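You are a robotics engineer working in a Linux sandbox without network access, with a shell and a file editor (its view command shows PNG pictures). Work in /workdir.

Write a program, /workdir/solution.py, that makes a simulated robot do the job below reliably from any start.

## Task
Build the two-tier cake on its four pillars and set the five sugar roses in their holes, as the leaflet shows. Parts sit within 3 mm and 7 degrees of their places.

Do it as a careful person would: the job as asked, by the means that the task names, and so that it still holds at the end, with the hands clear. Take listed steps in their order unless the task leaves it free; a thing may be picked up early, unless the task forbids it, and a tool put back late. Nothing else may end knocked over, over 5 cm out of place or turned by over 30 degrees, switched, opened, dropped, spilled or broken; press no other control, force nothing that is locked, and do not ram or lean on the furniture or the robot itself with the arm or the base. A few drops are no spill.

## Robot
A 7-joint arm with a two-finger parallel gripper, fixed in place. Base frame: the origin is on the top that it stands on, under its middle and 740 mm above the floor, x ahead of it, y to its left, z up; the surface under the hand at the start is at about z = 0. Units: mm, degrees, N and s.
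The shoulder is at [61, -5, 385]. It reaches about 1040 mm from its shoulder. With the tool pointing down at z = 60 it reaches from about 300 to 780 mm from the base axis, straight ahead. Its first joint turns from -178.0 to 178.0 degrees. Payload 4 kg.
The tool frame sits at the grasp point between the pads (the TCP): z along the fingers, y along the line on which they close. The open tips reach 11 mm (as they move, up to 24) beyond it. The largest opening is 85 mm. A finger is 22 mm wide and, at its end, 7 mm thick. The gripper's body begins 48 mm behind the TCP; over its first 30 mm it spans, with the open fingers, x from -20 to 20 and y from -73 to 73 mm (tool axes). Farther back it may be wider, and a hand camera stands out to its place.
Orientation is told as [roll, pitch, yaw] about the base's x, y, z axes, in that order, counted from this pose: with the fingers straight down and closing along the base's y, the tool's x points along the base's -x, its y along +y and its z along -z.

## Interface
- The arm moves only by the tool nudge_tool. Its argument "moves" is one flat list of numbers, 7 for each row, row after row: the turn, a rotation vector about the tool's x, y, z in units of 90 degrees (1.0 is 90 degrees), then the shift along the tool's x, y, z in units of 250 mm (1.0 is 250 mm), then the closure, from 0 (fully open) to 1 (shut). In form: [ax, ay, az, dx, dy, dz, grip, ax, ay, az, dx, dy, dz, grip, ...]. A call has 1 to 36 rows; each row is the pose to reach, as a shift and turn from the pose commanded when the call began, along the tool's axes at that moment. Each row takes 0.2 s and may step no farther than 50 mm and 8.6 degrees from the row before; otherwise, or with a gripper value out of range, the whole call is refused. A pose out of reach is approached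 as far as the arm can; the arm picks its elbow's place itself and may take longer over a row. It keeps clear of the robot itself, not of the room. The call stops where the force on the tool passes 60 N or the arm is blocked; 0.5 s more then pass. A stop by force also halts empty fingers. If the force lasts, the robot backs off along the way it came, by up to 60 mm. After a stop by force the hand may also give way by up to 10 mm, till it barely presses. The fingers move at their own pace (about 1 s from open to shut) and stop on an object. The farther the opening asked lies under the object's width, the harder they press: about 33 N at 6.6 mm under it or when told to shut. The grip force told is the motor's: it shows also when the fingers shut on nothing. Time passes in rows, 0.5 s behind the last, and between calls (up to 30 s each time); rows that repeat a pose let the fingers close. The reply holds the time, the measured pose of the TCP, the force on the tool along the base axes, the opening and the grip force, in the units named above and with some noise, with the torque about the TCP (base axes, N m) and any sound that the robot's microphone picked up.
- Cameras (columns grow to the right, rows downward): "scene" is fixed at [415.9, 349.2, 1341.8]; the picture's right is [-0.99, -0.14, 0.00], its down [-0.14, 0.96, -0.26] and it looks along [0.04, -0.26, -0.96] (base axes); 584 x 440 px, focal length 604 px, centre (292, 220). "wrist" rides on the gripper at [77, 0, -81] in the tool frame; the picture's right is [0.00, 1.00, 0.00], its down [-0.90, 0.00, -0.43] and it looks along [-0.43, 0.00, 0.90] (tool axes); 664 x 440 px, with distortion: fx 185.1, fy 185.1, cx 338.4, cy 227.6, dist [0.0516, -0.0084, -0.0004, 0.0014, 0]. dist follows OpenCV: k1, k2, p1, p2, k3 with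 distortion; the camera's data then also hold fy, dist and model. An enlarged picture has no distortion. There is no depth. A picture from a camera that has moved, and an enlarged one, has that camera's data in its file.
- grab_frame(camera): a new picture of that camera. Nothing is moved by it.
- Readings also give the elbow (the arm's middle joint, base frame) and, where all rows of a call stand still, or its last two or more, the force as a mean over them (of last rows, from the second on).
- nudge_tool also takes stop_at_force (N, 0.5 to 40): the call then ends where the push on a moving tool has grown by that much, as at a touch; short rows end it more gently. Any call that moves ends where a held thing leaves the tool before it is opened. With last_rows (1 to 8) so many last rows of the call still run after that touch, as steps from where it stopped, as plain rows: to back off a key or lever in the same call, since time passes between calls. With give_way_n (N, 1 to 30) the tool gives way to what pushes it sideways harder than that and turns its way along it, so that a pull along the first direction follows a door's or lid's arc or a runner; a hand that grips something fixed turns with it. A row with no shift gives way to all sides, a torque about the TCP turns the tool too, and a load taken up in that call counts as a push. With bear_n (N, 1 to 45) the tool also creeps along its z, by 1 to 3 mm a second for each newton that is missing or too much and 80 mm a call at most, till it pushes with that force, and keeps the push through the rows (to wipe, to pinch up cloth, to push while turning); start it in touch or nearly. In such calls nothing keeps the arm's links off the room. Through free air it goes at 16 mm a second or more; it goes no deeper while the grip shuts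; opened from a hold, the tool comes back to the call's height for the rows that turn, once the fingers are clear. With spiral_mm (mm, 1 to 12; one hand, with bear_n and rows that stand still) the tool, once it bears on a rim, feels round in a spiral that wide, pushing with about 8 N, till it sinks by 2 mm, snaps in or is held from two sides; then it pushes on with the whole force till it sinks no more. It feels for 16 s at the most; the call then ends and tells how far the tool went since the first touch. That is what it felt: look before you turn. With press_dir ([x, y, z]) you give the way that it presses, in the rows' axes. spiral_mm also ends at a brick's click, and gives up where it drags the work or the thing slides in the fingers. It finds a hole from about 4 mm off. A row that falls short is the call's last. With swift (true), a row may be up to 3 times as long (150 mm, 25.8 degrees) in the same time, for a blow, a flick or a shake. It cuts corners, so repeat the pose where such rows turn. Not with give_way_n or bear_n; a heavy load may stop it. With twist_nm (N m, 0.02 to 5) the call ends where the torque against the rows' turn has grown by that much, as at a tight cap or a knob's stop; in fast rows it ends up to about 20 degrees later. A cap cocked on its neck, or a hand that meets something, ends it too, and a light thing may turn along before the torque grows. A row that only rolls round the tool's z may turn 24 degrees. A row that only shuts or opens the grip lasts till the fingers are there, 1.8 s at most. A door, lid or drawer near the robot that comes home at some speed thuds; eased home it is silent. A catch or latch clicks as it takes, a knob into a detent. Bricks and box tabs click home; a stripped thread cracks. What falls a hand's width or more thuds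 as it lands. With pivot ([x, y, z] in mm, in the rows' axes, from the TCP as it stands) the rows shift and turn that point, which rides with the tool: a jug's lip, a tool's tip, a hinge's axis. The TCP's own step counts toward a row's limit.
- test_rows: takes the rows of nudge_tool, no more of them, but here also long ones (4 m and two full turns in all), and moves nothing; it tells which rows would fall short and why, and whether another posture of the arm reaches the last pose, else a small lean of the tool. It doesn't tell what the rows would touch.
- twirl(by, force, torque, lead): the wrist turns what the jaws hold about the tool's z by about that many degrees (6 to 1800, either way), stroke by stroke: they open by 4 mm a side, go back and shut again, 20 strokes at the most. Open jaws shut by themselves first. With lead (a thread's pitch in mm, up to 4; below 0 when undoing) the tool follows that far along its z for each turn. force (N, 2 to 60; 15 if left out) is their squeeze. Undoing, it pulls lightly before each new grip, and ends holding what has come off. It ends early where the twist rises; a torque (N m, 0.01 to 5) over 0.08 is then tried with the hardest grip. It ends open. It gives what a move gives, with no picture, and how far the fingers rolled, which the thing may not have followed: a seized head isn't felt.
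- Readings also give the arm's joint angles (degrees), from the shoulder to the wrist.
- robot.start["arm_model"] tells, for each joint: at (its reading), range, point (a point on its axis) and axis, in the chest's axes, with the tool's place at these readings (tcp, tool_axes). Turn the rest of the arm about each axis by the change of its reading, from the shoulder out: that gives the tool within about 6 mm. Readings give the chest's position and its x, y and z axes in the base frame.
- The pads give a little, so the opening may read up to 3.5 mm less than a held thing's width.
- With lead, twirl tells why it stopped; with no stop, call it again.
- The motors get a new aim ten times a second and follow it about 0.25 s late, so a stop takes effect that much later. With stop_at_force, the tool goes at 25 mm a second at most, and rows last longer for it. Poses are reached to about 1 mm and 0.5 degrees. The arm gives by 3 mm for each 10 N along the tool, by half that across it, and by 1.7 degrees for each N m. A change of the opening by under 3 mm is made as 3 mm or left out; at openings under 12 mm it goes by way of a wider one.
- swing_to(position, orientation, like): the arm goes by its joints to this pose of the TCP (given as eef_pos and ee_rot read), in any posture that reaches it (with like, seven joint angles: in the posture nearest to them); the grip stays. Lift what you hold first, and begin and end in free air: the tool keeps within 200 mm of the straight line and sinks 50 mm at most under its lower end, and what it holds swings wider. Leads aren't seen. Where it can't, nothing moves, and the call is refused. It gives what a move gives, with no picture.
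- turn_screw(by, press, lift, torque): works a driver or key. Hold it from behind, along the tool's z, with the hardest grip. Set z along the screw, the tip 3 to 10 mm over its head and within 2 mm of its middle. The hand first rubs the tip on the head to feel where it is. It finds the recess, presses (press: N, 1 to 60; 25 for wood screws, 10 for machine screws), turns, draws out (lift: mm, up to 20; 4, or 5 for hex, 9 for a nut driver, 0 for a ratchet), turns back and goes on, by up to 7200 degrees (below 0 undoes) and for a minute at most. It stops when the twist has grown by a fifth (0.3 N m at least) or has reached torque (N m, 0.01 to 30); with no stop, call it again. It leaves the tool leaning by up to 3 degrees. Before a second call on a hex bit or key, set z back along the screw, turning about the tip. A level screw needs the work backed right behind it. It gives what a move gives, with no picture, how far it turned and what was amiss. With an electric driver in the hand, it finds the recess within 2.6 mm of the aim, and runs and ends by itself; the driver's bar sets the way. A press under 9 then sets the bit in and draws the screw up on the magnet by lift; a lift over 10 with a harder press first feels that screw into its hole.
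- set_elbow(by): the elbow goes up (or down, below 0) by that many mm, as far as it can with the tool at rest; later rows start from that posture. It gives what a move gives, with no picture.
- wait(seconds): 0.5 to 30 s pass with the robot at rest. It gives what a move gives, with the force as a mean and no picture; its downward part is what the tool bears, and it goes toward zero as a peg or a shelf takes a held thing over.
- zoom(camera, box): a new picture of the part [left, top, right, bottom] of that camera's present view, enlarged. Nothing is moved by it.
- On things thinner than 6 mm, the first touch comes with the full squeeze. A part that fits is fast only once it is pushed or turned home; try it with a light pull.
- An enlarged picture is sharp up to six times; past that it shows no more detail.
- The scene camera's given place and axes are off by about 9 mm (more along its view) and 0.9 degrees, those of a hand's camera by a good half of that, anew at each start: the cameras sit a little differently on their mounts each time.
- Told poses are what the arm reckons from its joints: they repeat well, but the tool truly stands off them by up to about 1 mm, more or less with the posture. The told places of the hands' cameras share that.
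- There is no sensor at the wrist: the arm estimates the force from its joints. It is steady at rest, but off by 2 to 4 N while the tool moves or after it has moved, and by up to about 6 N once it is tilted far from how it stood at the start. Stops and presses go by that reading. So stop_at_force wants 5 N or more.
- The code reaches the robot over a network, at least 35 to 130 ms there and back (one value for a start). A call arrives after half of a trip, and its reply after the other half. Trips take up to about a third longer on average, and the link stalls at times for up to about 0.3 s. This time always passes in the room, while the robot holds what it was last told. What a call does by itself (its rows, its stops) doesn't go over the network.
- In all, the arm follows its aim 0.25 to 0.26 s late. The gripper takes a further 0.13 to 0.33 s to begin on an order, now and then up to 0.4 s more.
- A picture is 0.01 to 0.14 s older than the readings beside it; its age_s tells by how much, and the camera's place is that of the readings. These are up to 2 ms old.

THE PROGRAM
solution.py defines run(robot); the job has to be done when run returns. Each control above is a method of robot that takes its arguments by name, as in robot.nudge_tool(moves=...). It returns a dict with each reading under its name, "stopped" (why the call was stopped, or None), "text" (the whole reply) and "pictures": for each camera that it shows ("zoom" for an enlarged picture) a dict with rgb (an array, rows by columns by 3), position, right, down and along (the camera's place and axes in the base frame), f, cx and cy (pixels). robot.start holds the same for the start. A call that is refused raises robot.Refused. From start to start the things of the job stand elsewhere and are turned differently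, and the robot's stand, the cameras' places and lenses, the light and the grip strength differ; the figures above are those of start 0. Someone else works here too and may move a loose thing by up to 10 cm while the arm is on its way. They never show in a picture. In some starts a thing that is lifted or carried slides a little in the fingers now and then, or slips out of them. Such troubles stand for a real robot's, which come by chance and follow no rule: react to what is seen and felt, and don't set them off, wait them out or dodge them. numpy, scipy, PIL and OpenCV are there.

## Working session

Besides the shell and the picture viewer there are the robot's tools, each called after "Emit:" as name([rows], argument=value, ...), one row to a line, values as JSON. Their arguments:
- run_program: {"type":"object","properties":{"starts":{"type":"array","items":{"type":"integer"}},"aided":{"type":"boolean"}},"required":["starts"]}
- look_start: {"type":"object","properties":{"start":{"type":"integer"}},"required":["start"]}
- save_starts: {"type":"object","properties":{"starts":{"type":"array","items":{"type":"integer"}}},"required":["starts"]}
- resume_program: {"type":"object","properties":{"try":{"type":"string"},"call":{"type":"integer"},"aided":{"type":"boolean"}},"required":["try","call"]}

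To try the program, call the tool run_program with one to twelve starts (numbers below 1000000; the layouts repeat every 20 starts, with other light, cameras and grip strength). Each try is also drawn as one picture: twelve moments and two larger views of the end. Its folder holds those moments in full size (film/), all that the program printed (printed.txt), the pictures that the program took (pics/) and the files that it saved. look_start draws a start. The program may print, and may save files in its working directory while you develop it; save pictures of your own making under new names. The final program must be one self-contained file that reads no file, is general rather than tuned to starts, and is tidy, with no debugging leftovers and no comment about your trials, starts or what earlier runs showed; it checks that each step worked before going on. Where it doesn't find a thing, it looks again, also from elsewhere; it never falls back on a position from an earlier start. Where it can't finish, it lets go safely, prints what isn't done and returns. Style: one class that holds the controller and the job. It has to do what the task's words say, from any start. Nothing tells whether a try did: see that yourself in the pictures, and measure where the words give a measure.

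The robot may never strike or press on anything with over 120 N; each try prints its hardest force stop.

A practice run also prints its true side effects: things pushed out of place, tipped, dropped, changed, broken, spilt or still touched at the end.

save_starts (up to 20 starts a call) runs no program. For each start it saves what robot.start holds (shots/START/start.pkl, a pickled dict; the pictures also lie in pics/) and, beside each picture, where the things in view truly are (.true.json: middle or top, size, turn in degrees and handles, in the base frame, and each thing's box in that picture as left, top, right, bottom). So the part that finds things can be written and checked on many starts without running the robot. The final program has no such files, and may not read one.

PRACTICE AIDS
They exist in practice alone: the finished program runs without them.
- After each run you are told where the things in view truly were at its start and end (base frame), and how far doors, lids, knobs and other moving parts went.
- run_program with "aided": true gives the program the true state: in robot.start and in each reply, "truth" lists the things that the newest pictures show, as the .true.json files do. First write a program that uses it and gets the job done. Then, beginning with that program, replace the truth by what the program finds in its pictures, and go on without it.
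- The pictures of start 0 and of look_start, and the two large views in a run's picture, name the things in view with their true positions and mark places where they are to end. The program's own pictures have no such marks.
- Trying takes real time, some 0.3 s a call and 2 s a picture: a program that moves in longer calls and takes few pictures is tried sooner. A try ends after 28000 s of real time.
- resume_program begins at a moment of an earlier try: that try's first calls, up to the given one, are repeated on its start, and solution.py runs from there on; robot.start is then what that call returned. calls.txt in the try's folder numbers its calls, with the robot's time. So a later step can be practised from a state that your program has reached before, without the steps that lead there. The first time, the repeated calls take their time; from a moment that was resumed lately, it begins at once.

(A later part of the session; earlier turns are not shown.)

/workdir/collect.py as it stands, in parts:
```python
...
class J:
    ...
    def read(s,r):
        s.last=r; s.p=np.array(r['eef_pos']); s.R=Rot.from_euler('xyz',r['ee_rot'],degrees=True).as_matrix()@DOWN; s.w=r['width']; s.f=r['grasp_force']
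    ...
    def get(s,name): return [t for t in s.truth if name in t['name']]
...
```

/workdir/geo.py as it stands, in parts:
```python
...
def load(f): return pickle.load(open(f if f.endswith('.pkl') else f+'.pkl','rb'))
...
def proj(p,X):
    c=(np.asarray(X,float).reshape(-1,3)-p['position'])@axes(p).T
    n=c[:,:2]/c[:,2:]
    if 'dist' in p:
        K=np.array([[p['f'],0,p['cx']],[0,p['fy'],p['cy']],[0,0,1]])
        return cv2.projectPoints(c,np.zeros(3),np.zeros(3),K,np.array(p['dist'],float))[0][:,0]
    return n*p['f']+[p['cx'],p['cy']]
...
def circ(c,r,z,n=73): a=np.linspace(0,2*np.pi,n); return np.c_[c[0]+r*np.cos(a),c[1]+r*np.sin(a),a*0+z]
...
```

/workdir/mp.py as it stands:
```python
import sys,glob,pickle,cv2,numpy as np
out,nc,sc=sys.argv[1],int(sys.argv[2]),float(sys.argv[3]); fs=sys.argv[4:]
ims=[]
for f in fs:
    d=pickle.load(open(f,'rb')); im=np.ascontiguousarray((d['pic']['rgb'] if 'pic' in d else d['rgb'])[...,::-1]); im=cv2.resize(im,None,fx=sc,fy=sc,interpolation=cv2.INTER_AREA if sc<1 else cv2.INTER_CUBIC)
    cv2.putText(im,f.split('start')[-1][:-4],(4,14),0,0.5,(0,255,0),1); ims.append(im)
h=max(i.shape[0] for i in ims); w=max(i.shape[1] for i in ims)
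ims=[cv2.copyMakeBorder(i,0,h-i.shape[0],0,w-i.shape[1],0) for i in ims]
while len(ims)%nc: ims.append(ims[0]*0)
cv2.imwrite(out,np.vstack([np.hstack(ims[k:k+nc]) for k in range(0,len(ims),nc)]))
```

View /workdir/tmp/a.png

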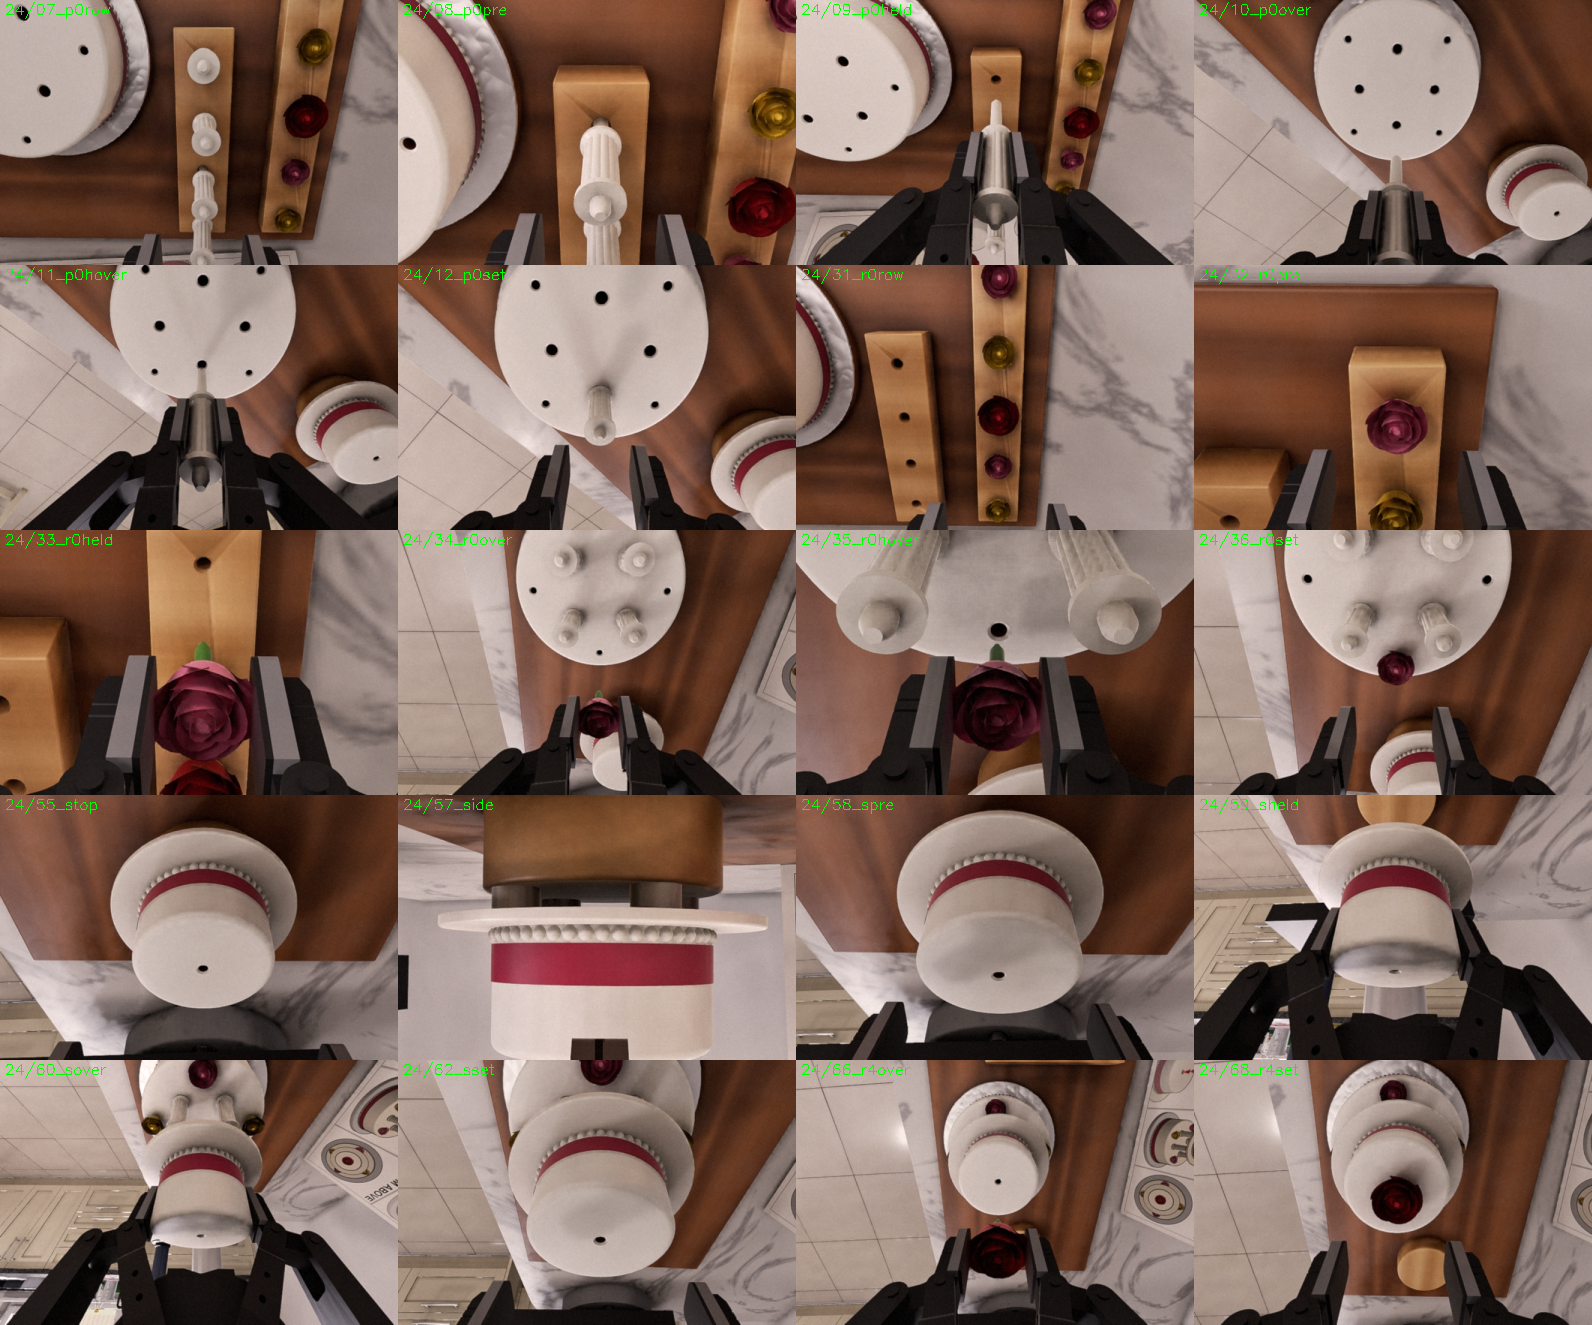

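```bash
cd /workdir && cat > d1.py <<'E'
from geo import *
import glob,json,collections
S=collections.defaultdict(set)
for f in glob.glob('shots/*/pics/000_scene.true.json'):
    d=json.load(open(f)); d=d if isinstance(d,list) else d.get('things',d)
    for t in d: S[t['name']].add((tuple(t.get('size',())),tuple(t.get('foot_top_z',()))))
for k,v in S.items(): print(k,list(v)[:4],len(v))
np.set_printoptions(precision=2,suppress=True,linewidth=200)
DS=sorted(glob.glob('runs/013_start*')+glob.glob('runs/025_start*'))
def lc(p,X):
    uv=proj(p,X).astype(int); uv=uv[(uv[:,0]>0)&(uv[:,0]<663)&(uv[:,1]>0)&(uv[:,1]<439)]
    return p['rgb'][uv[:,1],uv[:,0]].astype(float)
rng=np.random.default_rng(0)
for D in DS:
    d=load(glob.glob(D+'/*r0row.pkl')[0]); s=load(D+'/02_survey'); L=[t for t in s['truth'] if 'large' in t['name']][0]['centre']
    w=np.median(lc(s['pic'],circ(L,20,87)),0); out=[D[-7:],w]
    def f(c): 
        c=np.log(c+6)-np.log(w+6); return np.r_[np.median(c[:,0]-c[:,1]),np.median(c[:,1]-c[:,2]),np.median(c[:,0])]
    for n in ['pink','yellow','red']:
        X=np.concatenate([np.array(t['centre'])+[0,0,12]+rng.normal(0,3,(100,3)) for t in d['truth'] if n in t['name']]); out+=[n[0],f(lc(d['pic'],X))]
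    t=[t for t in s['truth'] if 'rose holder' in t['name']][0]; a=np.radians(t['yaw']); X=np.array(t['centre'])+[0,0,13]+np.outer([-82,-28,28,82],[-np.sin(a),np.cos(a),0]); out+=['wood',f(lc(d['pic'],X))]
    out+=['board',f(lc(s['pic'],circ(L,115,12)))]
    print(*out)
E
python d1.py; python mp.py tmp/a.png 4 0.6 runs/025_start2{5,8,1}/{09,11,29,33}_*.pkl runs/013_start{0,11}/{09,11,29,47}_*.pkl
```

```text
large iced cake [((196.0, 196.0, 75.0), (12.0, 87.0))] 1
cake pillar [((20.0, 20.0, 110.0), (18.0, 128.0))] 1
pink sugar rose [((27.0, 27.0, 38.0), (20.0, 58.0))] 1
yellow sugar rose [((27.0, 27.0, 38.0), (20.0, 58.0))] 1
small iced cake [((124.0, 124.0, 60.0), (44.0, 104.0))] 1
red sugar rose [((36.0, 36.0, 45.0), (20.0, 65.0))] 1
beech riser [((92.0, 92.0, 32.0), (12.0, 44.0))] 1
wooden pastry board [((600.0, 330.0, 12.0), (0.0, 12.0))] 1
pillar holder [((50.0, 200.0, 34.0), (12.0, 46.0))] 1
rose holder [((45.0, 270.0, 26.0), (12.0, 38.0))] 1
tiered cake leaflet [((420.0, 193.0, 265.0), (0.0, 265.0))] 1
_start0 [221. 207. 194.] p [ 0.93 -0.27 -0.83] y [ 0.37  1.61 -0.86] r [ 1.79 -0.2  -1.15] wood [ 0.38  0.5  -0.46] board [ 0.46  0.37 -0.73]
start11 [209. 193. 182.] p [ 1.05 -0.31 -0.78] y [ 0.38  1.69 -0.83] r [ 1.9  -0.17 -1.2 ] wood [ 0.36  0.52 -0.37] board [ 0.43  0.36 -0.64]
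_start3 [217. 209. 198.] p [ 1.02 -0.31 -0.91] y [ 0.36  1.65 -0.99] r [ 1.84 -0.17 -1.14] wood [ 0.37  0.47 -0.56] board [ 0.43  0.36 -0.68]
start21 [172. 165. 162.] p [ 1.1  -0.39 -1.42] y [ 0.37  1.37 -1.16] r [ 1.53 -0.11 -1.52] wood [ 0.31  0.4  -0.4 ] board [ 0.41  0.32 -0.78]
start22 [199. 192. 190.] p [ 1.14 -0.38 -1.37] y [ 0.39  1.35 -1.21] r [ 1.64 -0.01 -1.52] wood [ 0.3   0.35 -0.51] board [ 0.4  0.3 -0.8]
start24 [197. 181. 176.] p [ 1.05 -0.34 -1.33] y [ 0.36  1.37 -1.  ] r [ 1.06 -0.03 -2.07] wood [ 0.59  0.02 -0.76] board [ 0.37  0.28 -0.48]
start25 [255. 255. 255.] p [ 1.14 -0.26 -0.89] y [ 0.5   1.56 -0.95] r [ 1.88 -0.11 -1.4 ] wood [ 0.46  0.46 -0.63] board [ 0.54  0.45 -0.5 ]
start26 [185. 170. 158.] p [ 1.11 -0.31 -1.08] y [ 0.38  1.41 -0.85] r [ 1.66 -0.07 -1.42] wood [ 0.39  0.38 -0.36] board [ 0.44  0.34 -0.68]
start28 [184. 179. 167.] p [ 1.07 -0.29 -0.8 ] y [ 0.37  1.66 -0.7 ] r [ 1.87 -0.16 -1.2 ] wood [ 0.39  0.6  -0.38] board [ 0.49  0.47 -0.92]
start29 [193. 191. 188.] p [ 1.03 -0.35 -1.17] y [ 0.34  1.53 -1.04] r [ 1.75 -0.15 -1.45] wood [ 0.32  0.42 -0.4 ] board [ 0.37  0.28 -0.56]
start39 [199. 182. 174.] p [ 1.07 -0.39 -1.05] y [ 0.33  1.53 -0.92] r [ 1.71 -0.16 -1.45] wood [ 0.35  0.39 -0.43] board [ 0.43  0.35 -0.86]
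```

View /workdir/tmp/a.png

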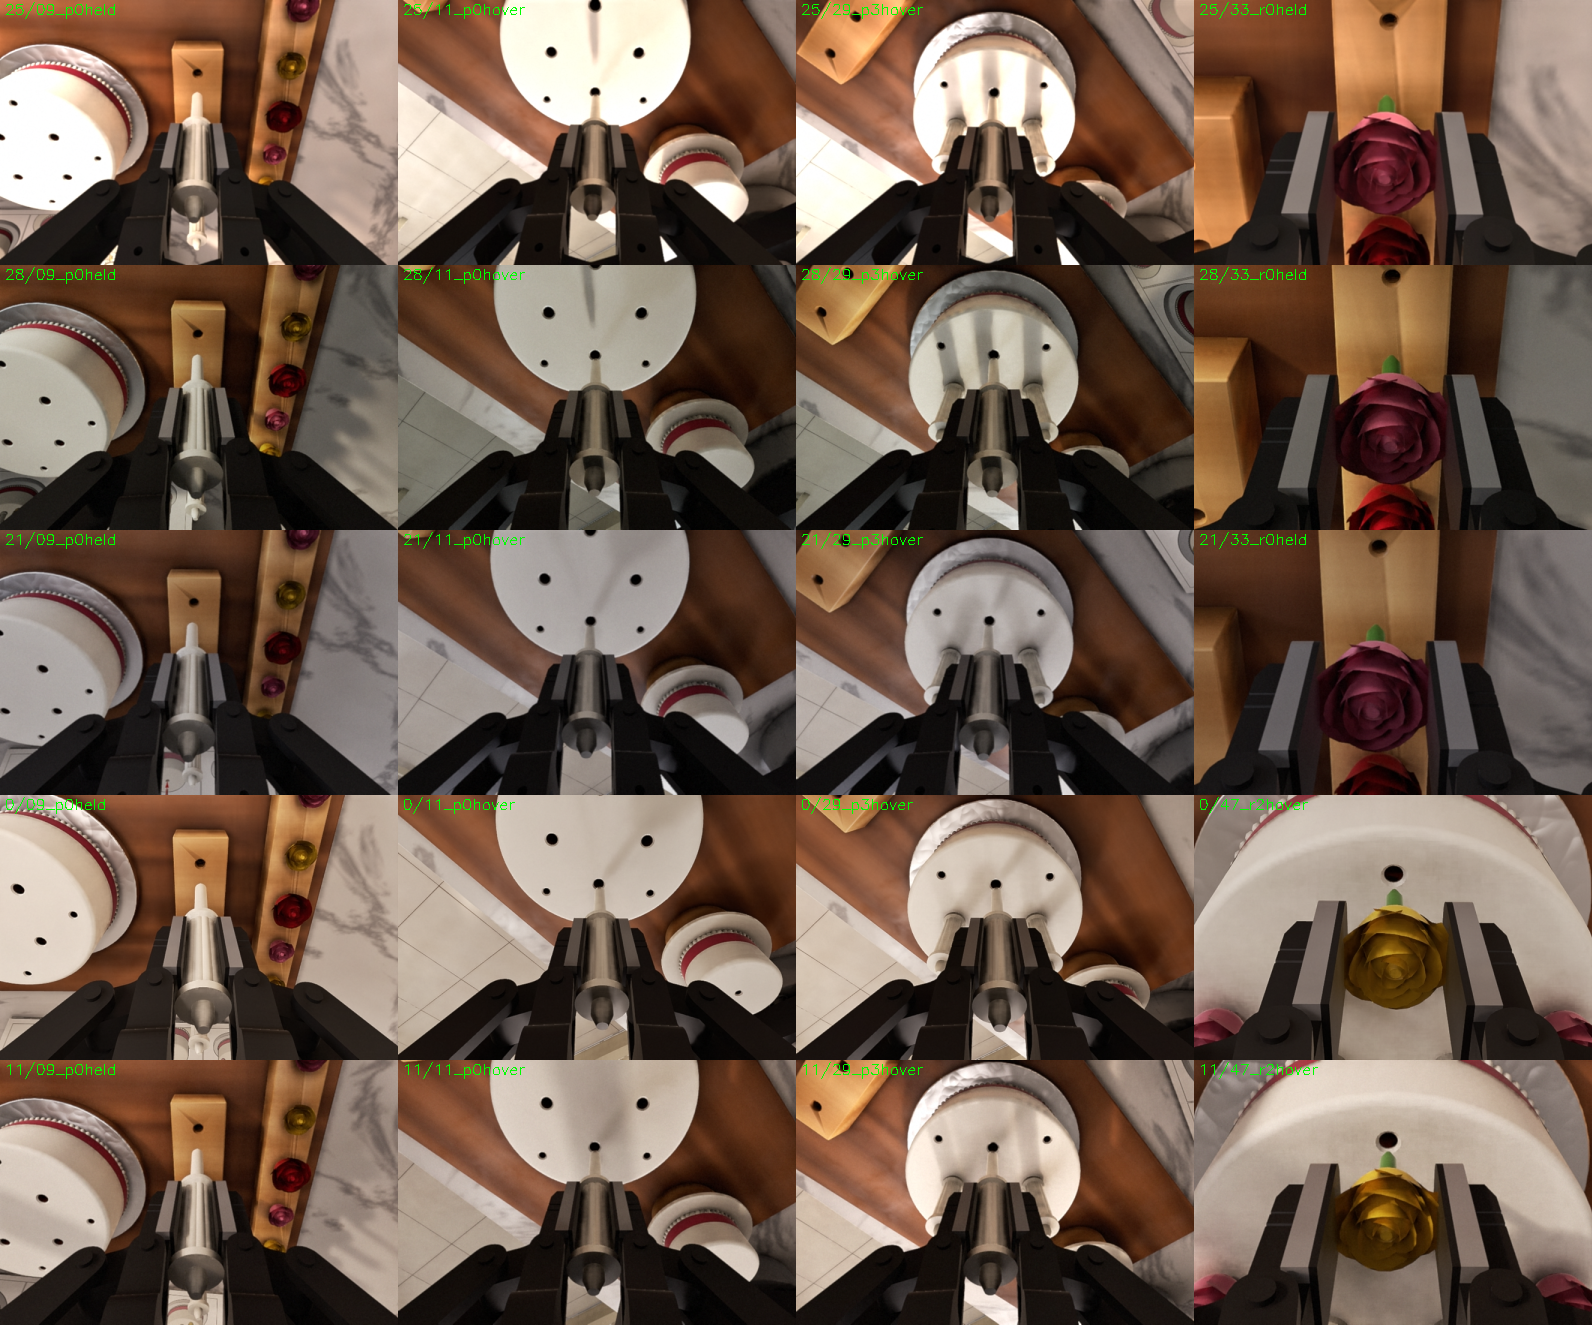

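```bash
cd /workdir && cat > v.py <<'E'
from types import SimpleNamespace
import cv2
import numpy as np
from scipy.optimize import least_squares
from scipy.spatial.transform import Rotation

UP = np.array([0.0, 0.0, 1.0])
DOWN = np.diag([-1.0, 1.0, -1.0])
def unit(v): return v / np.linalg.norm(v, axis=-1, keepdims=True)
def way(angle):
    a = np.radians(angle)
    return np.stack([np.cos(a), np.sin(a), 0 * a], -1)
def bearing_of(v): return np.degrees(np.arctan2(v[..., 1], v[..., 0]))
def wrap(a, period=360): return (a + period / 2) % period - period / 2
def at(p, z): return np.array([p[0], p[1], z], float)
def turn(rv): return Rotation.from_rotvec(rv, degrees=True).as_matrix()

def make_view(pic, mount):
    u, _, v = np.linalg.svd(np.array([pic['right'], pic['down'], pic['along']]))
    axes = u @ v
    return SimpleNamespace(logs=np.log(pic['rgb'].astype(np.float32) + 4), eye=pic['position'] + mount[:3] @ axes,
        axes=turn(mount[3:]) @ axes, f=pic['f'], centre=np.array([pic['cx'], pic['cy']]), dist=pic.get('dist', (0, 0)), pic=pic)

def project(view, points):
    c = (points - view.eye) @ view.axes.T
    n = c[..., :2] / np.maximum(c[..., 2:], 1)
    r2 = np.minimum((n * n).sum(-1, keepdims=True), 4.5)
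    return n * (1 + view.dist[0] * r2 + view.dist[1] * r2 * r2) * view.f + view.centre

def sample(view, image, points):
    uv = (project(view, points) - 0.5).astype(np.float32)
    return cv2.remap(image, uv, None, cv2.INTER_LINEAR, borderValue=(np.nan,) * 3)

def grid(centre, half, step):
    ticks = np.arange(-half, half + step, step)
    return centre + np.stack(np.broadcast_arrays(ticks[None], ticks[:, None], 0), -1)

def blurred(view, point, mm):
    return cv2.GaussianBlur(view.logs, (0, 0), max(0.4, mm * view.f / ((point - view.eye) @ view.axes[2])))

def blobs(mask, points, step):
    n, labels, stats, _ = cv2.connectedComponentsWithStats(mask.astype(np.uint8))
    for k in range(1, n):
        x, y, w, h, area = stats[k]
        if area > 4:
            box = np.s_[y:y + h, x:x + w]
            inside = labels[box] == k
            p = points[box][inside]
            spread = 4 * np.sqrt(np.abs(np.linalg.eigvalsh(np.cov(p[:, :2].T))))
            yield SimpleNamespace(centre=p.mean(0), short=spread[0], long=spread[1], size=2 * step * np.sqrt(area / np.pi), box=box, inside=inside)

def find_holes(view, centre, half):
    step = 0.4
    points = grid(centre, half, step)
    plan = sample(view, blurred(view, centre, 0.3), points)
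    light = np.nan_to_num(plan[..., 1])
    around = cv2.morphologyEx(light, cv2.MORPH_CLOSE, np.ones((31, 31)))
    holes = []
    for b in blobs(around - light > 0.65, points, step):
        if 3 < b.size < 11.5 and b.long < 1.5 * b.short and b.long<1.3*b.size:
            ring = sample(view, view.logs, b.centre + (b.size / 2 + 3) * way(np.arange(0, 360, 15.))[None])[0]
            if np.median(ring[:, 0] - ring[:, 2]) < 0.42 and np.median(ring[:,1])>3.9:
                holes.append(b)
    return holes

PATTERN = [(45 * k, 36 if k % 2 else 62) for k in range(8)]
def pattern(centre, yaw): return np.array([centre + r * way(yaw + a) for a, r in PATTERN])

def match_pattern(marks):
    model = np.array([r * np.exp(1j * np.radians(a)) for a, r in PATTERN])
    z = np.array([m[0] + 1j * m[1] for m in marks])
    best = (0,)
    for i in range(len(z)):
        for j in range(len(z)):
            for a in (0, 1):
                for b in range(8):
                    if a != b and abs(abs(z[j] - z[i]) - abs(model[b] - model[a])) < 5:
                        spin = np.exp(1j * np.angle((z[j] - z[i]) / (model[b] - model[a])))
                        d = abs((z[i] + (model - model[a]) * spin)[:, None] - z)
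                        score = np.clip(1 - (d.min(1) / 6) ** 2, 0, 1).sum()
                        if score > best[0]: best = (score, d)
    if best[0] < 2.5: return None
    hit = best[1].min(1) < 6
    m, s = model[hit], z[best[1].argmin(1)[hit]]
    spin = np.exp(1j * np.angle(np.vdot(m - m.mean(), s - s.mean())))
    c = s.mean() - m.mean() * spin
    return np.array([c.real, c.imag]), np.degrees(np.angle(spin)), hit.sum(), abs(c+m*spin-s).max()

def outline(profile, tip, axis, eye, gap=1.5):
    h, r = np.array(profile, float).T
    d = eye - tip
    side = d - (d @ axis) * axis + 1e-6
    u = unit(side); v = np.cross(axis, u)
    points, normals = [], []
    for hk, rk in zip(h, r):
        phi = np.linspace(0, 2 * np.pi, int(np.clip(2 * np.pi * rk / gap, 8, 72)), endpoint=False)[:, None]
        radial = np.cos(phi) * u + np.sin(phi) * v
        p = tip + hk * axis + rk * radial
        points.append(p); normals.append(np.cross(p - eye, np.cross(axis, radial)))
    hs = np.arange(h[0] + 1, h[-1], 2*gap)[:, None]; rs = np.interp(hs, h, r)
    keep = (rs < np.linalg.norm(side))[:, 0]
    hs, rs = hs[keep], rs[keep]
    for sign in (-1, 1):
        phi = sign * np.arccos(rs / np.linalg.norm(side))
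        radial = np.cos(phi) * u + np.sin(phi) * v
        points.append(tip + hs * axis + rs * radial); normals.append(radial)
    points, normals = np.concatenate(points), unit(np.concatenate(normals))
    q = (points - tip)[:, None] + unit(eye - points)[:, None] * np.arange(1, 130, 0.7)[:, None]
    along = q @ axis
    hidden = (np.linalg.norm(q - along[..., None] * axis, axis=-1) < np.interp(along, h, r, left=0, right=0) - 0.15).any(1)
    return points[~hidden], normals[~hidden]
E
cat > ds.py <<'E'
import glob,pickle,os,numpy as np
np.set_printoptions(precision=2,suppress=True,linewidth=200)
DS=sorted(glob.glob('runs/013_start*')+glob.glob('runs/025_start*'))
def ld(D,n):
    g=sorted(glob.glob(D+'/*'+n+'.pkl')); return [pickle.load(open(f,'rb')) for f in g]
def tr(d,n): return [t for t in d['truth'] if n in t['name']]
def cal(D): return np.load('tmp/cal_%s.npy'%D.split('start')[-1])
E
cat > d2.py <<'E'
from v import *
from ds import *
import time
for D in DS:
    t0=time.time()
    s=ld(D,'survey')[0]; v=make_view(s['pic'],np.zeros(6)); B=tr(s,'board')[0]['centre']
    H=find_holes(v,at(B,86),300); m=match_pattern([h.centre for h in H]); L=tr(s,'large')[0]
    c=at(m[0],86); yaw=m[1]; obs=[]
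    for d in ld(D,'cal'):
        v=make_view(d['pic'],np.zeros(6))
        Hs=find_holes(v,c,90); mm=match_pattern([h.centre for h in Hs]); P=pattern(at(mm[0],86),yaw+wrap(mm[1]-yaw,90))
        for h in Hs:
            k=np.linalg.norm(P-h.centre,axis=1).argmin()
            if np.linalg.norm(P[k]-h.centre)<4: obs.append((k,v.eye,v.axes,unit(v.axes@(h.centre-v.eye))))
    K,E,A,U=map(np.array,zip(*obs))
    def res(x):
        q=(np.einsum('nij,nj->ni',A,pattern(x[6:9],x[9])[K]-E)-x[:3])@turn(x[3:6]).T
        return np.r_[np.cross(q,U).ravel(),x[:6]*0.02]
    r=least_squares(res,np.r_[np.zeros(6),c,yaw],loss='soft_l1',f_scale=0.3)
    np.save('tmp/cal_%s.npy'%D.split('start')[-1],r.x)
    print(D[-7:],len(H),m[2],round(m[3],1),len(obs),r.x[:6],r.x[6:9]-at(L['centre'],87),wrap(r.x[9]-L['yaw'],90).round(1),r.fun[:-6].std().round(2),np.round([h.size for h in Hs],1),round(time.time()-t0,1))
E
python d2.py
```

```text
_start0 9 8 1.3 32 [-2.4  -0.02  6.3   0.54 -0.6   0.89] [-0.2   1.11  0.63] 0.1 0.07 [6.5 9.3 9.4 6.4 6.5 9.3 9.3 6.6] 0.5
start11 12 8 1.3 32 [ 0.66  0.21  6.34  0.34 -0.53  0.  ] [ 0.59 -0.27  0.11] -0.1 0.07 [6.4 6.4 9.4 9.3 9.3 9.2 6.4 6.3] 0.3
_start3 12 8 0.4 32 [ 1.77  1.81  0.29 -0.29 -0.02  0.41] [-0.41 -0.81  0.33] -0.9 0.04 [6.2 8.9 8.9 6.1 6.2 8.9 8.9 6.1] 0.3
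start21 10 8 0.6 32 [ 3.6  -0.48 -0.48 -0.24 -0.68  0.08] [ 0.78  0.9  -0.12] -0.4 0.06 [6.1 8.8 9.  6.2 6.2 8.9 8.9 6.2] 0.3
start22 11 8 2.1 26 [ 4.35 -3.36  9.23  0.43 -0.34 -0.03] [-0.12 -0.85  0.52] -0.1 0.06 [6.7 9.7 9.6 6.7 6.6 9.5 9.6 6.6] 0.3
start24 12 8 1.4 32 [  0.44  -7.21 -12.08   0.01   0.63   0.2 ] [-0.72 -0.32  0.05] -0.4 0.07 [5.9 8.6 8.6 5.8 6.  8.4 8.6 5.9] 0.3
start25 10 8 1.2 32 [ 1.79 -4.04 -8.59  0.52 -0.04  0.66] [0.02 0.31 0.23] 0.3 0.06 [6.  8.6 8.6 5.8 5.7 8.5 8.4 5.6] 0.3
start26 10 8 1.1 32 [-2.31 -2.58  2.6  -0.17  0.2  -0.05] [0.56 0.66 0.74] 0.3 0.05 [6.7 9.5 9.5 6.7 6.6 9.6 9.5 6.7] 0.3
start28 10 8 0.5 32 [ 0.46 -1.17  0.79  0.38 -0.27 -0.1 ] [0.74 0.98 1.02] -0.5 0.06 [6.4 9.2 9.3 6.3 6.5 9.3 9.1 6.5] 0.3
start29 9 8 0.7 32 [-3.08 -3.82  0.6   0.33  0.35 -0.12] [-0.   -1.14  0.38] -0.8 0.04 [6.4 9.2 9.2 6.2 6.3 9.1 9.1 6.2] 0.3
start39 11 8 1.2 31 [-3.55  1.94  7.57  0.53 -0.15  0.11] [ 1.24  0.23 -0.05] -0.5 0.07 [6.8 6.6 9.5 9.6 9.6 9.5 6.6 6.7] 0.3
```

```bash
cd /workdir && cat >> v.py <<'E'

def fit(views, profile, tip, axis, moves, turns=(), pivot=0, scales=(2, 1, 0.5), squash=None, keep=None):
    """moves, turns: vectors whose length is the expected spread."""
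    rng = np.random.default_rng(0)
    moves, turns = np.reshape(moves, (-1, 3)), np.reshape(turns, (-1, 3))
    n = len(moves); hub = tip + pivot * axis
    mean, cov = np.zeros(n + len(turns)), np.eye(n + len(turns))
    def posed(x):
        return hub + x[..., :n] @ moves, turn(x[..., n:] @ turns)
    for scale in scales:
        shift, spin = posed(mean)
        models = []
        for view in views:
            p, nr = outline(profile, shift + spin @ (tip - hub), spin @ axis, view.eye)
            if keep: k = keep(view, p); p, nr = p[k], nr[k]
            p, nr = (p - shift) @ spin, nr @ spin
            if squash is not None: p = p @ squash
            models.append((view, blurred(view, hub, 0.6 * scale), p + scale * nr, p - scale * nr))
        for _ in range(4):
            x = rng.multivariate_normal(mean, cov, 300)
            shift, spin = posed(x)
            score = 0
            for view, image, *sides in models:
                a, b = (sample(view, image, shift[:, None] + s @ spin.transpose(0, 2, 1)) for s in sides)
                step = np.linalg.norm(np.nan_to_num(a - b), axis=-1)
                score = score + (step / (step + 0.3)).mean(1) / len(views)
            best = np.argsort(0.002 * (x * x).sum(1) - score)[:25]
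            mean, cov = x[best].mean(0), 1.5 * np.cov(x[best].T) + 1e-4 * np.eye(len(mean))
        cov = cov * 2 + 0.003*np.eye(len(mean))
    shift, spin = posed(mean)
    return shift + spin @ (tip - hub), spin @ axis, score[best].mean()
E
cat >> ds.py <<'E'
import cv2
def overlay(v,pts,box=None,k=2,txt=''):
    from v import project
    im=cv2.resize(v.pic['rgb'][...,::-1],None,fx=k,fy=k,interpolation=cv2.INTER_CUBIC)
    im=(255*(im/255.)**0.7).astype(np.uint8)
    uv=project(v,pts)*k
    for u in uv: cv2.circle(im,(int(u[0]),int(u[1])),1,(0,220,0),-1)
    if box:
        c=((uv.min(0)+uv.max(0))/2); im=cv2.getRectSubPix(im,box,(float(c[0]),float(c[1])))
    cv2.putText(im,txt,(4,14),0,0.5,(0,255,255),1)
    return im
def sheet(ims,nc,out='tmp/a.png'):
    h=max(i.shape[0] for i in ims); w=max(i.shape[1] for i in ims)
    ims=[cv2.copyMakeBorder(i,0,h-i.shape[0],0,w-i.shape[1],0) for i in ims]
    while len(ims)%nc: ims.append(ims[0]*0)
    cv2.imwrite(out,np.vstack([np.hstack(ims[k:k+nc]) for k in range(0,len(ims),nc)]))
def near(d,n,X): return min(tr(d,n),key=lambda t:np.linalg.norm(np.array(t['centre'])-X))
E
cat > d3.py <<'E'
from v import *
from ds import *
PILLAR=[(0,2.5),(3,4),(50,4),(50.01,10),(54,10),(54.01,8.5),(98,8.5),(98.01,10),(102,10),(102.01,4),(106,4),(110,2.2)]
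ims=[]
for D in [DS[0],DS[3]]:
    x=cal(D)
    for n in ['p0held','p3hover','p3pre']:
        d=ld(D,n)[0]; v=make_view(d['pic'],x[:6]); c=np.array(near(d,'cake pillar',d['p']-UP*(26 if 'pre' not in n else 88))['centre'])
        tip,ax,sc=fit([v],PILLAR,c-55*UP,UP,np.eye(3)*1.5,np.eye(3)[:2]*1.5,55)
        print(n,tip+55*ax-c,ax,sc,d['R'].T@(tip-d['p']))
        ims.append(overlay(v,outline(PILLAR,tip,ax,v.eye)[0],(480,760),3))
sheet(ims,3)
E
python d3.py
```

```text
p0held [-0.9   2.25  1.79] [0.   0.02 1.  ] 0.53855354 [ 1.48 -1.04 78.51]
p3hover [0.43 0.72 0.51] [-0.03  0.01  1.  ] 0.6265603 [ 1.55 -1.99 80.17]
p3pre [-0.08  1.27  0.85] [0.   0.01 1.  ] 0.4880123 [  0.19  -0.19 141.65]
p0held [0.38 0.41 0.22] [0.01 0.01 1.  ] 0.5809563 [-0.35  0.36 80.18]
p3hover [ 0.45 -0.19  0.56] [0.   0.01 1.  ] 0.6093778 [ 0.83  0.32 79.44]
p3pre [0.93 0.34 0.91] [0. 0. 1.] 0.509568 [ -0.44   1.21 141.78]
```

View /workdir/tmp/a.png

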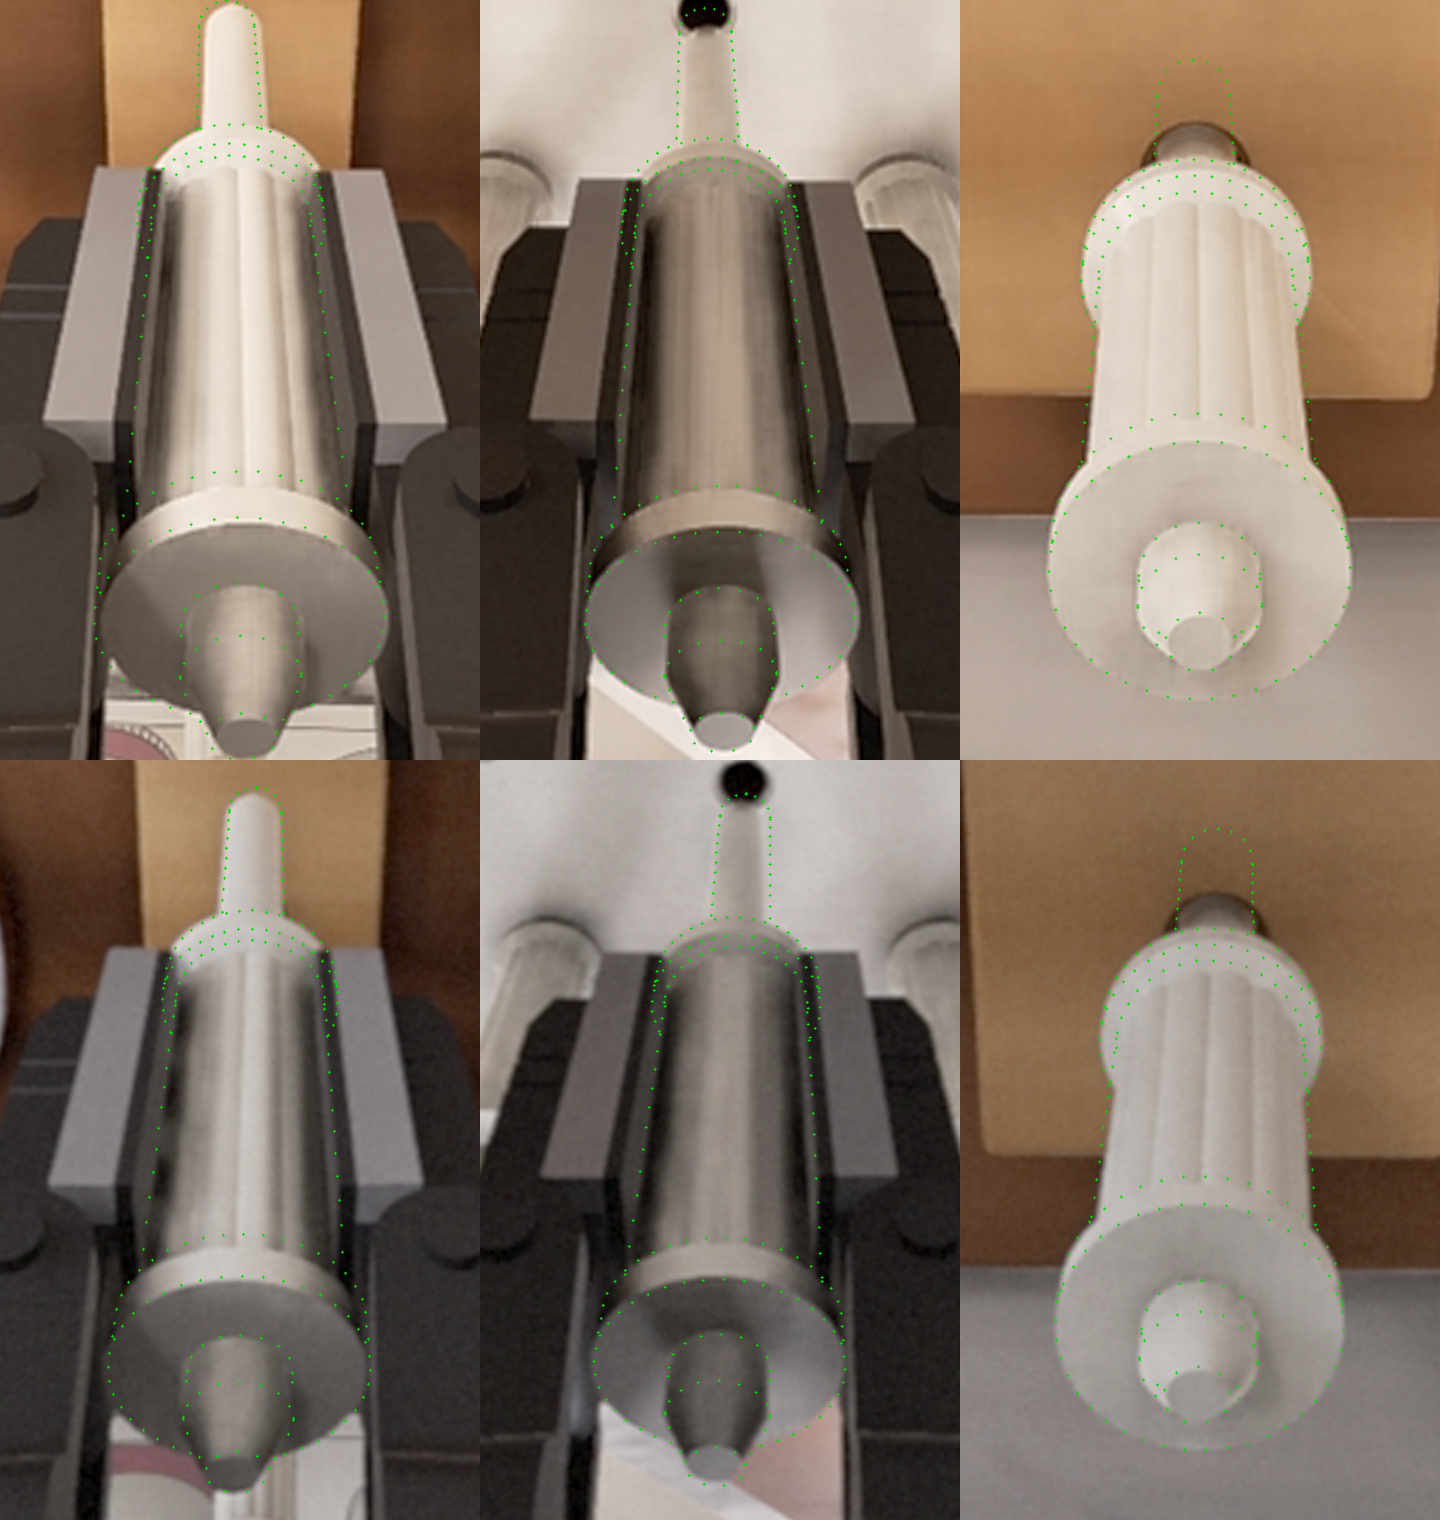

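```bash
cd /workdir && cat > d4.py <<'E'
from v import *
from ds import *
def prof(q): 
    a,b,c,d,e,f,g,h,i,j,k=q
    return [(0,a),(b,c),(50,c),(50.01,d),(e,d),(e+0.01,f),(g,f),(g+0.01,d),(102,d),(102.01,h),(i,h),(j,k)]
q=np.array([2.3,3,3.6,10,53,8,99,3.8,106,110,2])
V=[]
for D in DS[::2]:
    x=cal(D)
    for n in ['p0held','p2held','p3pre']:
        d=ld(D,n)[0]; v=make_view(d['pic'],x[:6]); c=np.array(near(d,'cake pillar',d['p']-UP*(26 if 'pre' not in n else 88))['centre'])
        V.append([v,c-55*UP,UP,blurred(v,c,0.2)])
def sc(q):
    t=0
    for v,tip,ax,im in V:
        p,n=outline(prof(q),tip,ax,v.eye); s=np.linalg.norm(np.nan_to_num(sample(v,im,(p+0.3*n)[None])-sample(v,im,(p-0.3*n)[None])),axis=-1); t+=(s/(s+0.3)).mean()
    return t/len(V)
for it in range(2):
    for w in V: w[1],w[2],_=fit([w[0]],prof(q),w[1],w[2],np.eye(3)*1.2,np.eye(3)[:2]*1.,55,scales=(1,0.5,0.3))
    for i in range(len(q)):
        ds=np.array([-.6,-.3,-.15,0,.15,.3,.6])*(2 if i in(1,4,8) else 1); s=[sc(q+d*np.eye(len(q))[i]) for d in ds]; q[i]+=ds[np.argmax(s)]
    print(q,max(s))
E
time python d4.py
```

```text
[  2.3    3.3    3.75  10.    53.     8.    99.     3.8  106.6  110.     2.  ] 0.5177548
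[  2.3   3.6   3.9  10.   53.    8.   99.    3.8 106.6 110.    2. ] 0.5244207
real	0m18.264s
user	0m16.768s
sys	0m1.651s
```

```bash
cd /workdir && cat >> v.py <<'E'
PILLAR=[(0,2.3),(3.5,3.9),(50,3.9),(50.01,10),(53,10),(53.01,8),(99,8),(99.01,10),(102,10),(102.01,3.8),(106.5,3.8),(110,2)]
E
cat > d5.py <<'E'
from v import *
from ds import *
import time
rng=np.random.default_rng(1)
for D in DS:
    x=cal(D); out=[]
    for n in ['p0held','p0hover','p3held','p3hover']:
        d=ld(D,n)[0]; v=make_view(d['pic'],x[:6]); R=d['R']; t=near(d,'cake pillar',d['p']-UP*26); c=np.array(t['centre'])
        t0=time.time()
        tip,ax,sc=fit([v],PILLAR,d['p']+R@[0,0,81]+R@(rng.normal(0,2.5,3)*[1,0,1]),turn(R[:,1]*rng.normal(0,3))@UP,R.T*[[3],[1],[3]],R.T[:2]*[[0.5],[3]],80,scales=(2,1,0.5,0.3))
        out+=[R.T@(tip-d['p']),round(np.degrees(ax@R[:,0]),1),t['tilt'],round(sc,2),'|']
    np.set_printoptions(precision=1); print(D[-2:],*out,round(time.time()-t0,1))
E
python d5.py
```

```text
t0 [ 2.1 -0.4 77.6] 1.2 0 0.52 | [ 5.2 -1.3 80.2] -3.0 0 0.53 | [ 1.   0.  78.3] 1.1 0 0.55 | [ 4.6 -1.3 79.2] -2.1 0 0.56 | 0.2
11 [-0.3 -0.2 76.6] 1.5 0 0.5 | [ 4.1  0.8 83.3] -6.3 0 0.49 | [-1.   0.4 80.2] 0.5 0 0.57 | [-0.6  0.9 80.1] 0.6 0 0.59 | 0.2
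t3 [-1.4 -0.2 79.3] 0.1 0 0.54 | [ 4.6  0.9 78.8] -2.4 0 0.54 | [-1.1 -0.1 77. ] 1.6 0 0.5 | [ 4.5  1.3 79.5] -2.4 0 0.53 | 0.2
21 [ 0.5 -0.1 77.7] 1.3 1 0.5 | [-0.5 -0.4 80.1] 0.4 0 0.58 | [-0.   1.3 79.4] 0.3 0 0.56 | [ 0.4  0.2 78.8] 0.3 0 0.56 | 0.2
22 [-1.3  0.4 79.2] 0.2 0 0.55 | [-0.7 -0.2 79.8] 0.4 0 0.63 | [-1.3  0.2 79.1] 0.3 0 0.56 | [ 5.1  0.5 79. ] -2.1 0 0.58 | 0.2
24 [ 1.3  0.2 75.7] 2.1 0 0.53 | [ 0.  -0.3 81.1] -0.3 0 0.57 | [-1.8 -1.  79.4] 0.9 0 0.48 | [-1.3  0.3 79.6] 0.5 0 0.61 | 0.2
25 [-0.8 -0.2 77.7] 1.4 0 0.48 | [ 4.6 -0.4 79.8] -2.4 0 0.57 | [-0.3  1.  77.6] 2.8 0 0.46 | [ 5.3 -0.1 79.9] -2.9 0 0.53 | 0.2
26 [-0.2  0.5 79.1] 0.4 0 0.56 | [ 5.2 -0.2 79.2] -2.4 0 0.58 | [-0.   0.2 78.5] 0.7 0 0.54 | [ 6.  -1.3 78.3] -1.8 0 0.58 | 0.2
28 [-0.4 -0.5 77.8] 0.9 0 0.5 | [-0.3 -0.8 78.9] 0.4 0 0.59 | [-0.2  0.7 78.1] 2.0 0 0.5 | [ 5.3 -0.6 78.3] -3.0 0 0.59 | 0.2
29 [-1.7 -0.4 79.2] 0.6 0 0.55 | [ 4.5  0.6 80.1] -2.9 0 0.56 | [-1.8 -1.  80.6] 0.2 0 0.51 | [ 4.7  0.5 80.9] -3.1 0 0.56 | 0.2
39 [-0.1  1.3 79.4] 0.7 0 0.53 | [ 5.5  1.2 81.8] -5.6 0 0.47 | [-2.   1.  79.2] 1.1 0 0.55 | [ 3.3 -1.1 79.9] -2.0 0 0.61 | 0.2
```

```bash
cd /workdir && python - <<'E'
s=open('v.py').read()
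s=s.replace("for _ in range(4):\n            x = rng.multivariate_normal(mean, cov, 300)","for count in ((2500,600,300,300,300) if scale==scales[0] else (300,)*5):\n            x = rng.multivariate_normal(mean, cov, count)")
s=s.replace("0.002 * (x * x)","0.001 * (x * x)")
open('v.py','w').write(s)
E
cat > d5.py <<'E'
from v import *
from ds import *
import time,sys
for scales in [(1,0.5,0.3),(0.7,0.4,0.3),(0.5,0.3)]:
  rng=np.random.default_rng(1); res=[]
  for D in DS:
    x=cal(D); out=[]
    for n in ['p0held','p0hover','p3held','p3hover']:
        d=ld(D,n)[0]; v=make_view(d['pic'],x[:6]); R=d['R']; t=near(d,'cake pillar',d['p']-UP*26); c=np.array(t['centre'])
        t0=time.time()
        H=[h.centre for h in find_holes(v,at(d['p'],86),30)] if 'hover' in n else []
        def keep(v,p):
            q=(p-d['p'])@R; k=(abs(q[:,1])<7)|(q[:,2]<-15)
            for h in H: k&=np.linalg.norm(np.cross(unit(p-v.eye),h-v.eye),axis=1)>7
            return k
        tip,ax,sc=fit([v],PILLAR,d['p']+R@[0,0,81]+R@(rng.normal(0,2,3)*[1,0,1]),turn(R[:,1]*rng.normal(0,2))@UP,R.T*[[2.5],[0.7],[2.5]],R.T[:2]*[[0.3],[2.5]],80,scales=scales,keep=keep)
        out+=[R.T@(tip-d['p']),round(np.degrees(ax@R[:,0]),1),t['tilt'],round(sc,2),'|']; res.append([*out[-5],out[-4],sc])
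    np.set_printoptions(precision=1); 
    if scales[0]==0.7: print(D[-2:],*out,round(time.time()-t0,1))
  np.set_printoptions(precision=3);print(scales,np.mean(res,0),np.std(res,0))
E
python d5.py
```

```text
(1, 0.5, 0.3) [-0.627  0.076 79.328  0.541  0.549] [2.481 0.661 0.922 1.091 0.032]
t0 [ 1.7 -0.1 78.1] 1.1 0 0.54 | [-0.1 -0.9 79.5] 0.5 0 0.57 | [ 0.8 -0.  78.7] 0.8 0 0.56 | [-0.2 -1.  79.2] 0.5 0 0.58 | 0.2
11 [-1.5 -0.6 79.2] 0.8 0 0.51 | [-4.1  0.1 81. ] 1.6 0 0.58 | [-0.9  0.3 80.1] 0.5 0 0.56 | [-3.4 -0.3 80.4] 1.8 0 0.55 | 0.2
t3 [-1.  -0.4 78.5] 0.4 0 0.51 | [-3.6  0.9 79.6] 1.5 0 0.53 | [-1.3 -0.2 78.7] 0.5 0 0.51 | [-3.9  0.6 80.3] 1.7 0 0.53 | 0.2
21 [ 0.2  0.1 77.8] 1.4 1 0.49 | [-3.9 -1.  80.5] 2.0 0 0.55 | [-0.1  1.  79.5] 0.4 0 0.56 | [-3.2 -0.5 79.6] 1.7 0 0.52 | 0.2
22 [-1.7  0.3 79.2] 0.4 0 0.54 | [-4.1 -0.3 80.2] 1.9 0 0.59 | [-1.3  0.2 79.1] 0.3 0 0.55 | [ 0.5  0.1 79.3] 0.2 0 0.6 | 0.2
24 [-0.1  0.2 78.8] 1.0 0 0.54 | [-4.2  0.3 81.7] 1.6 0 0.56 | [-1.8  0.1 79.2] 1.0 0 0.55 | [-5.7  0.3 80.5] 2.3 0 0.56 | 0.2
25 [-1.   0.8 79.1] 0.7 0 0.49 | [-1.4 -0.1 80.1] 0.7 0 0.6 | [ 0.3  1.  78.1] 0.8 0 0.5 | [-0.7 -0.3 80. ] 0.4 0 0.55 | 0.2
26 [-0.   1.  78.6] 0.7 0 0.57 | [ 0.3 -0.2 79.3] 0.3 0 0.6 | [ 0.4  0.8 78. ] 0.8 0 0.57 | [ 1.8 -1.2 78.6] 0.3 0 0.59 | 0.2
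28 [-0.4  0.5 79.3] 0.0 0 0.52 | [-3.9 -0.7 79.6] 1.8 0 0.59 | [ 0.5  0.8 77.9] 0.3 0 0.53 | [-3.2 -1.  78.6] 1.4 0 0.59 | 0.2
29 [-1.8 -0.2 79.4] 0.6 0 0.54 | [-4.7  0.7 80.9] 1.7 0 0.57 | [-1.6 -0.7 80.4] 0.3 0 0.53 | [ 3.9  0.4 80.2] -2.1 0 0.55 | 0.2
39 [-0.2  1.6 79.4] 0.7 0 0.55 | [-3.2  0.6 80.8] 1.8 0 0.6 | [-2.2  1.4 79.5] 0.9 0 0.61 | [-1.6 -1.  80.3] 0.4 0 0.61 | 0.2
(0.7, 0.4, 0.3) [-1.403  0.081 79.462  0.873  0.555] [1.996 0.68  0.894 0.749 0.031]
(0.5, 0.3) [-1.089  0.056 79.576  0.63   0.56 ] [2.009 0.68  0.725 0.796 0.029]
```

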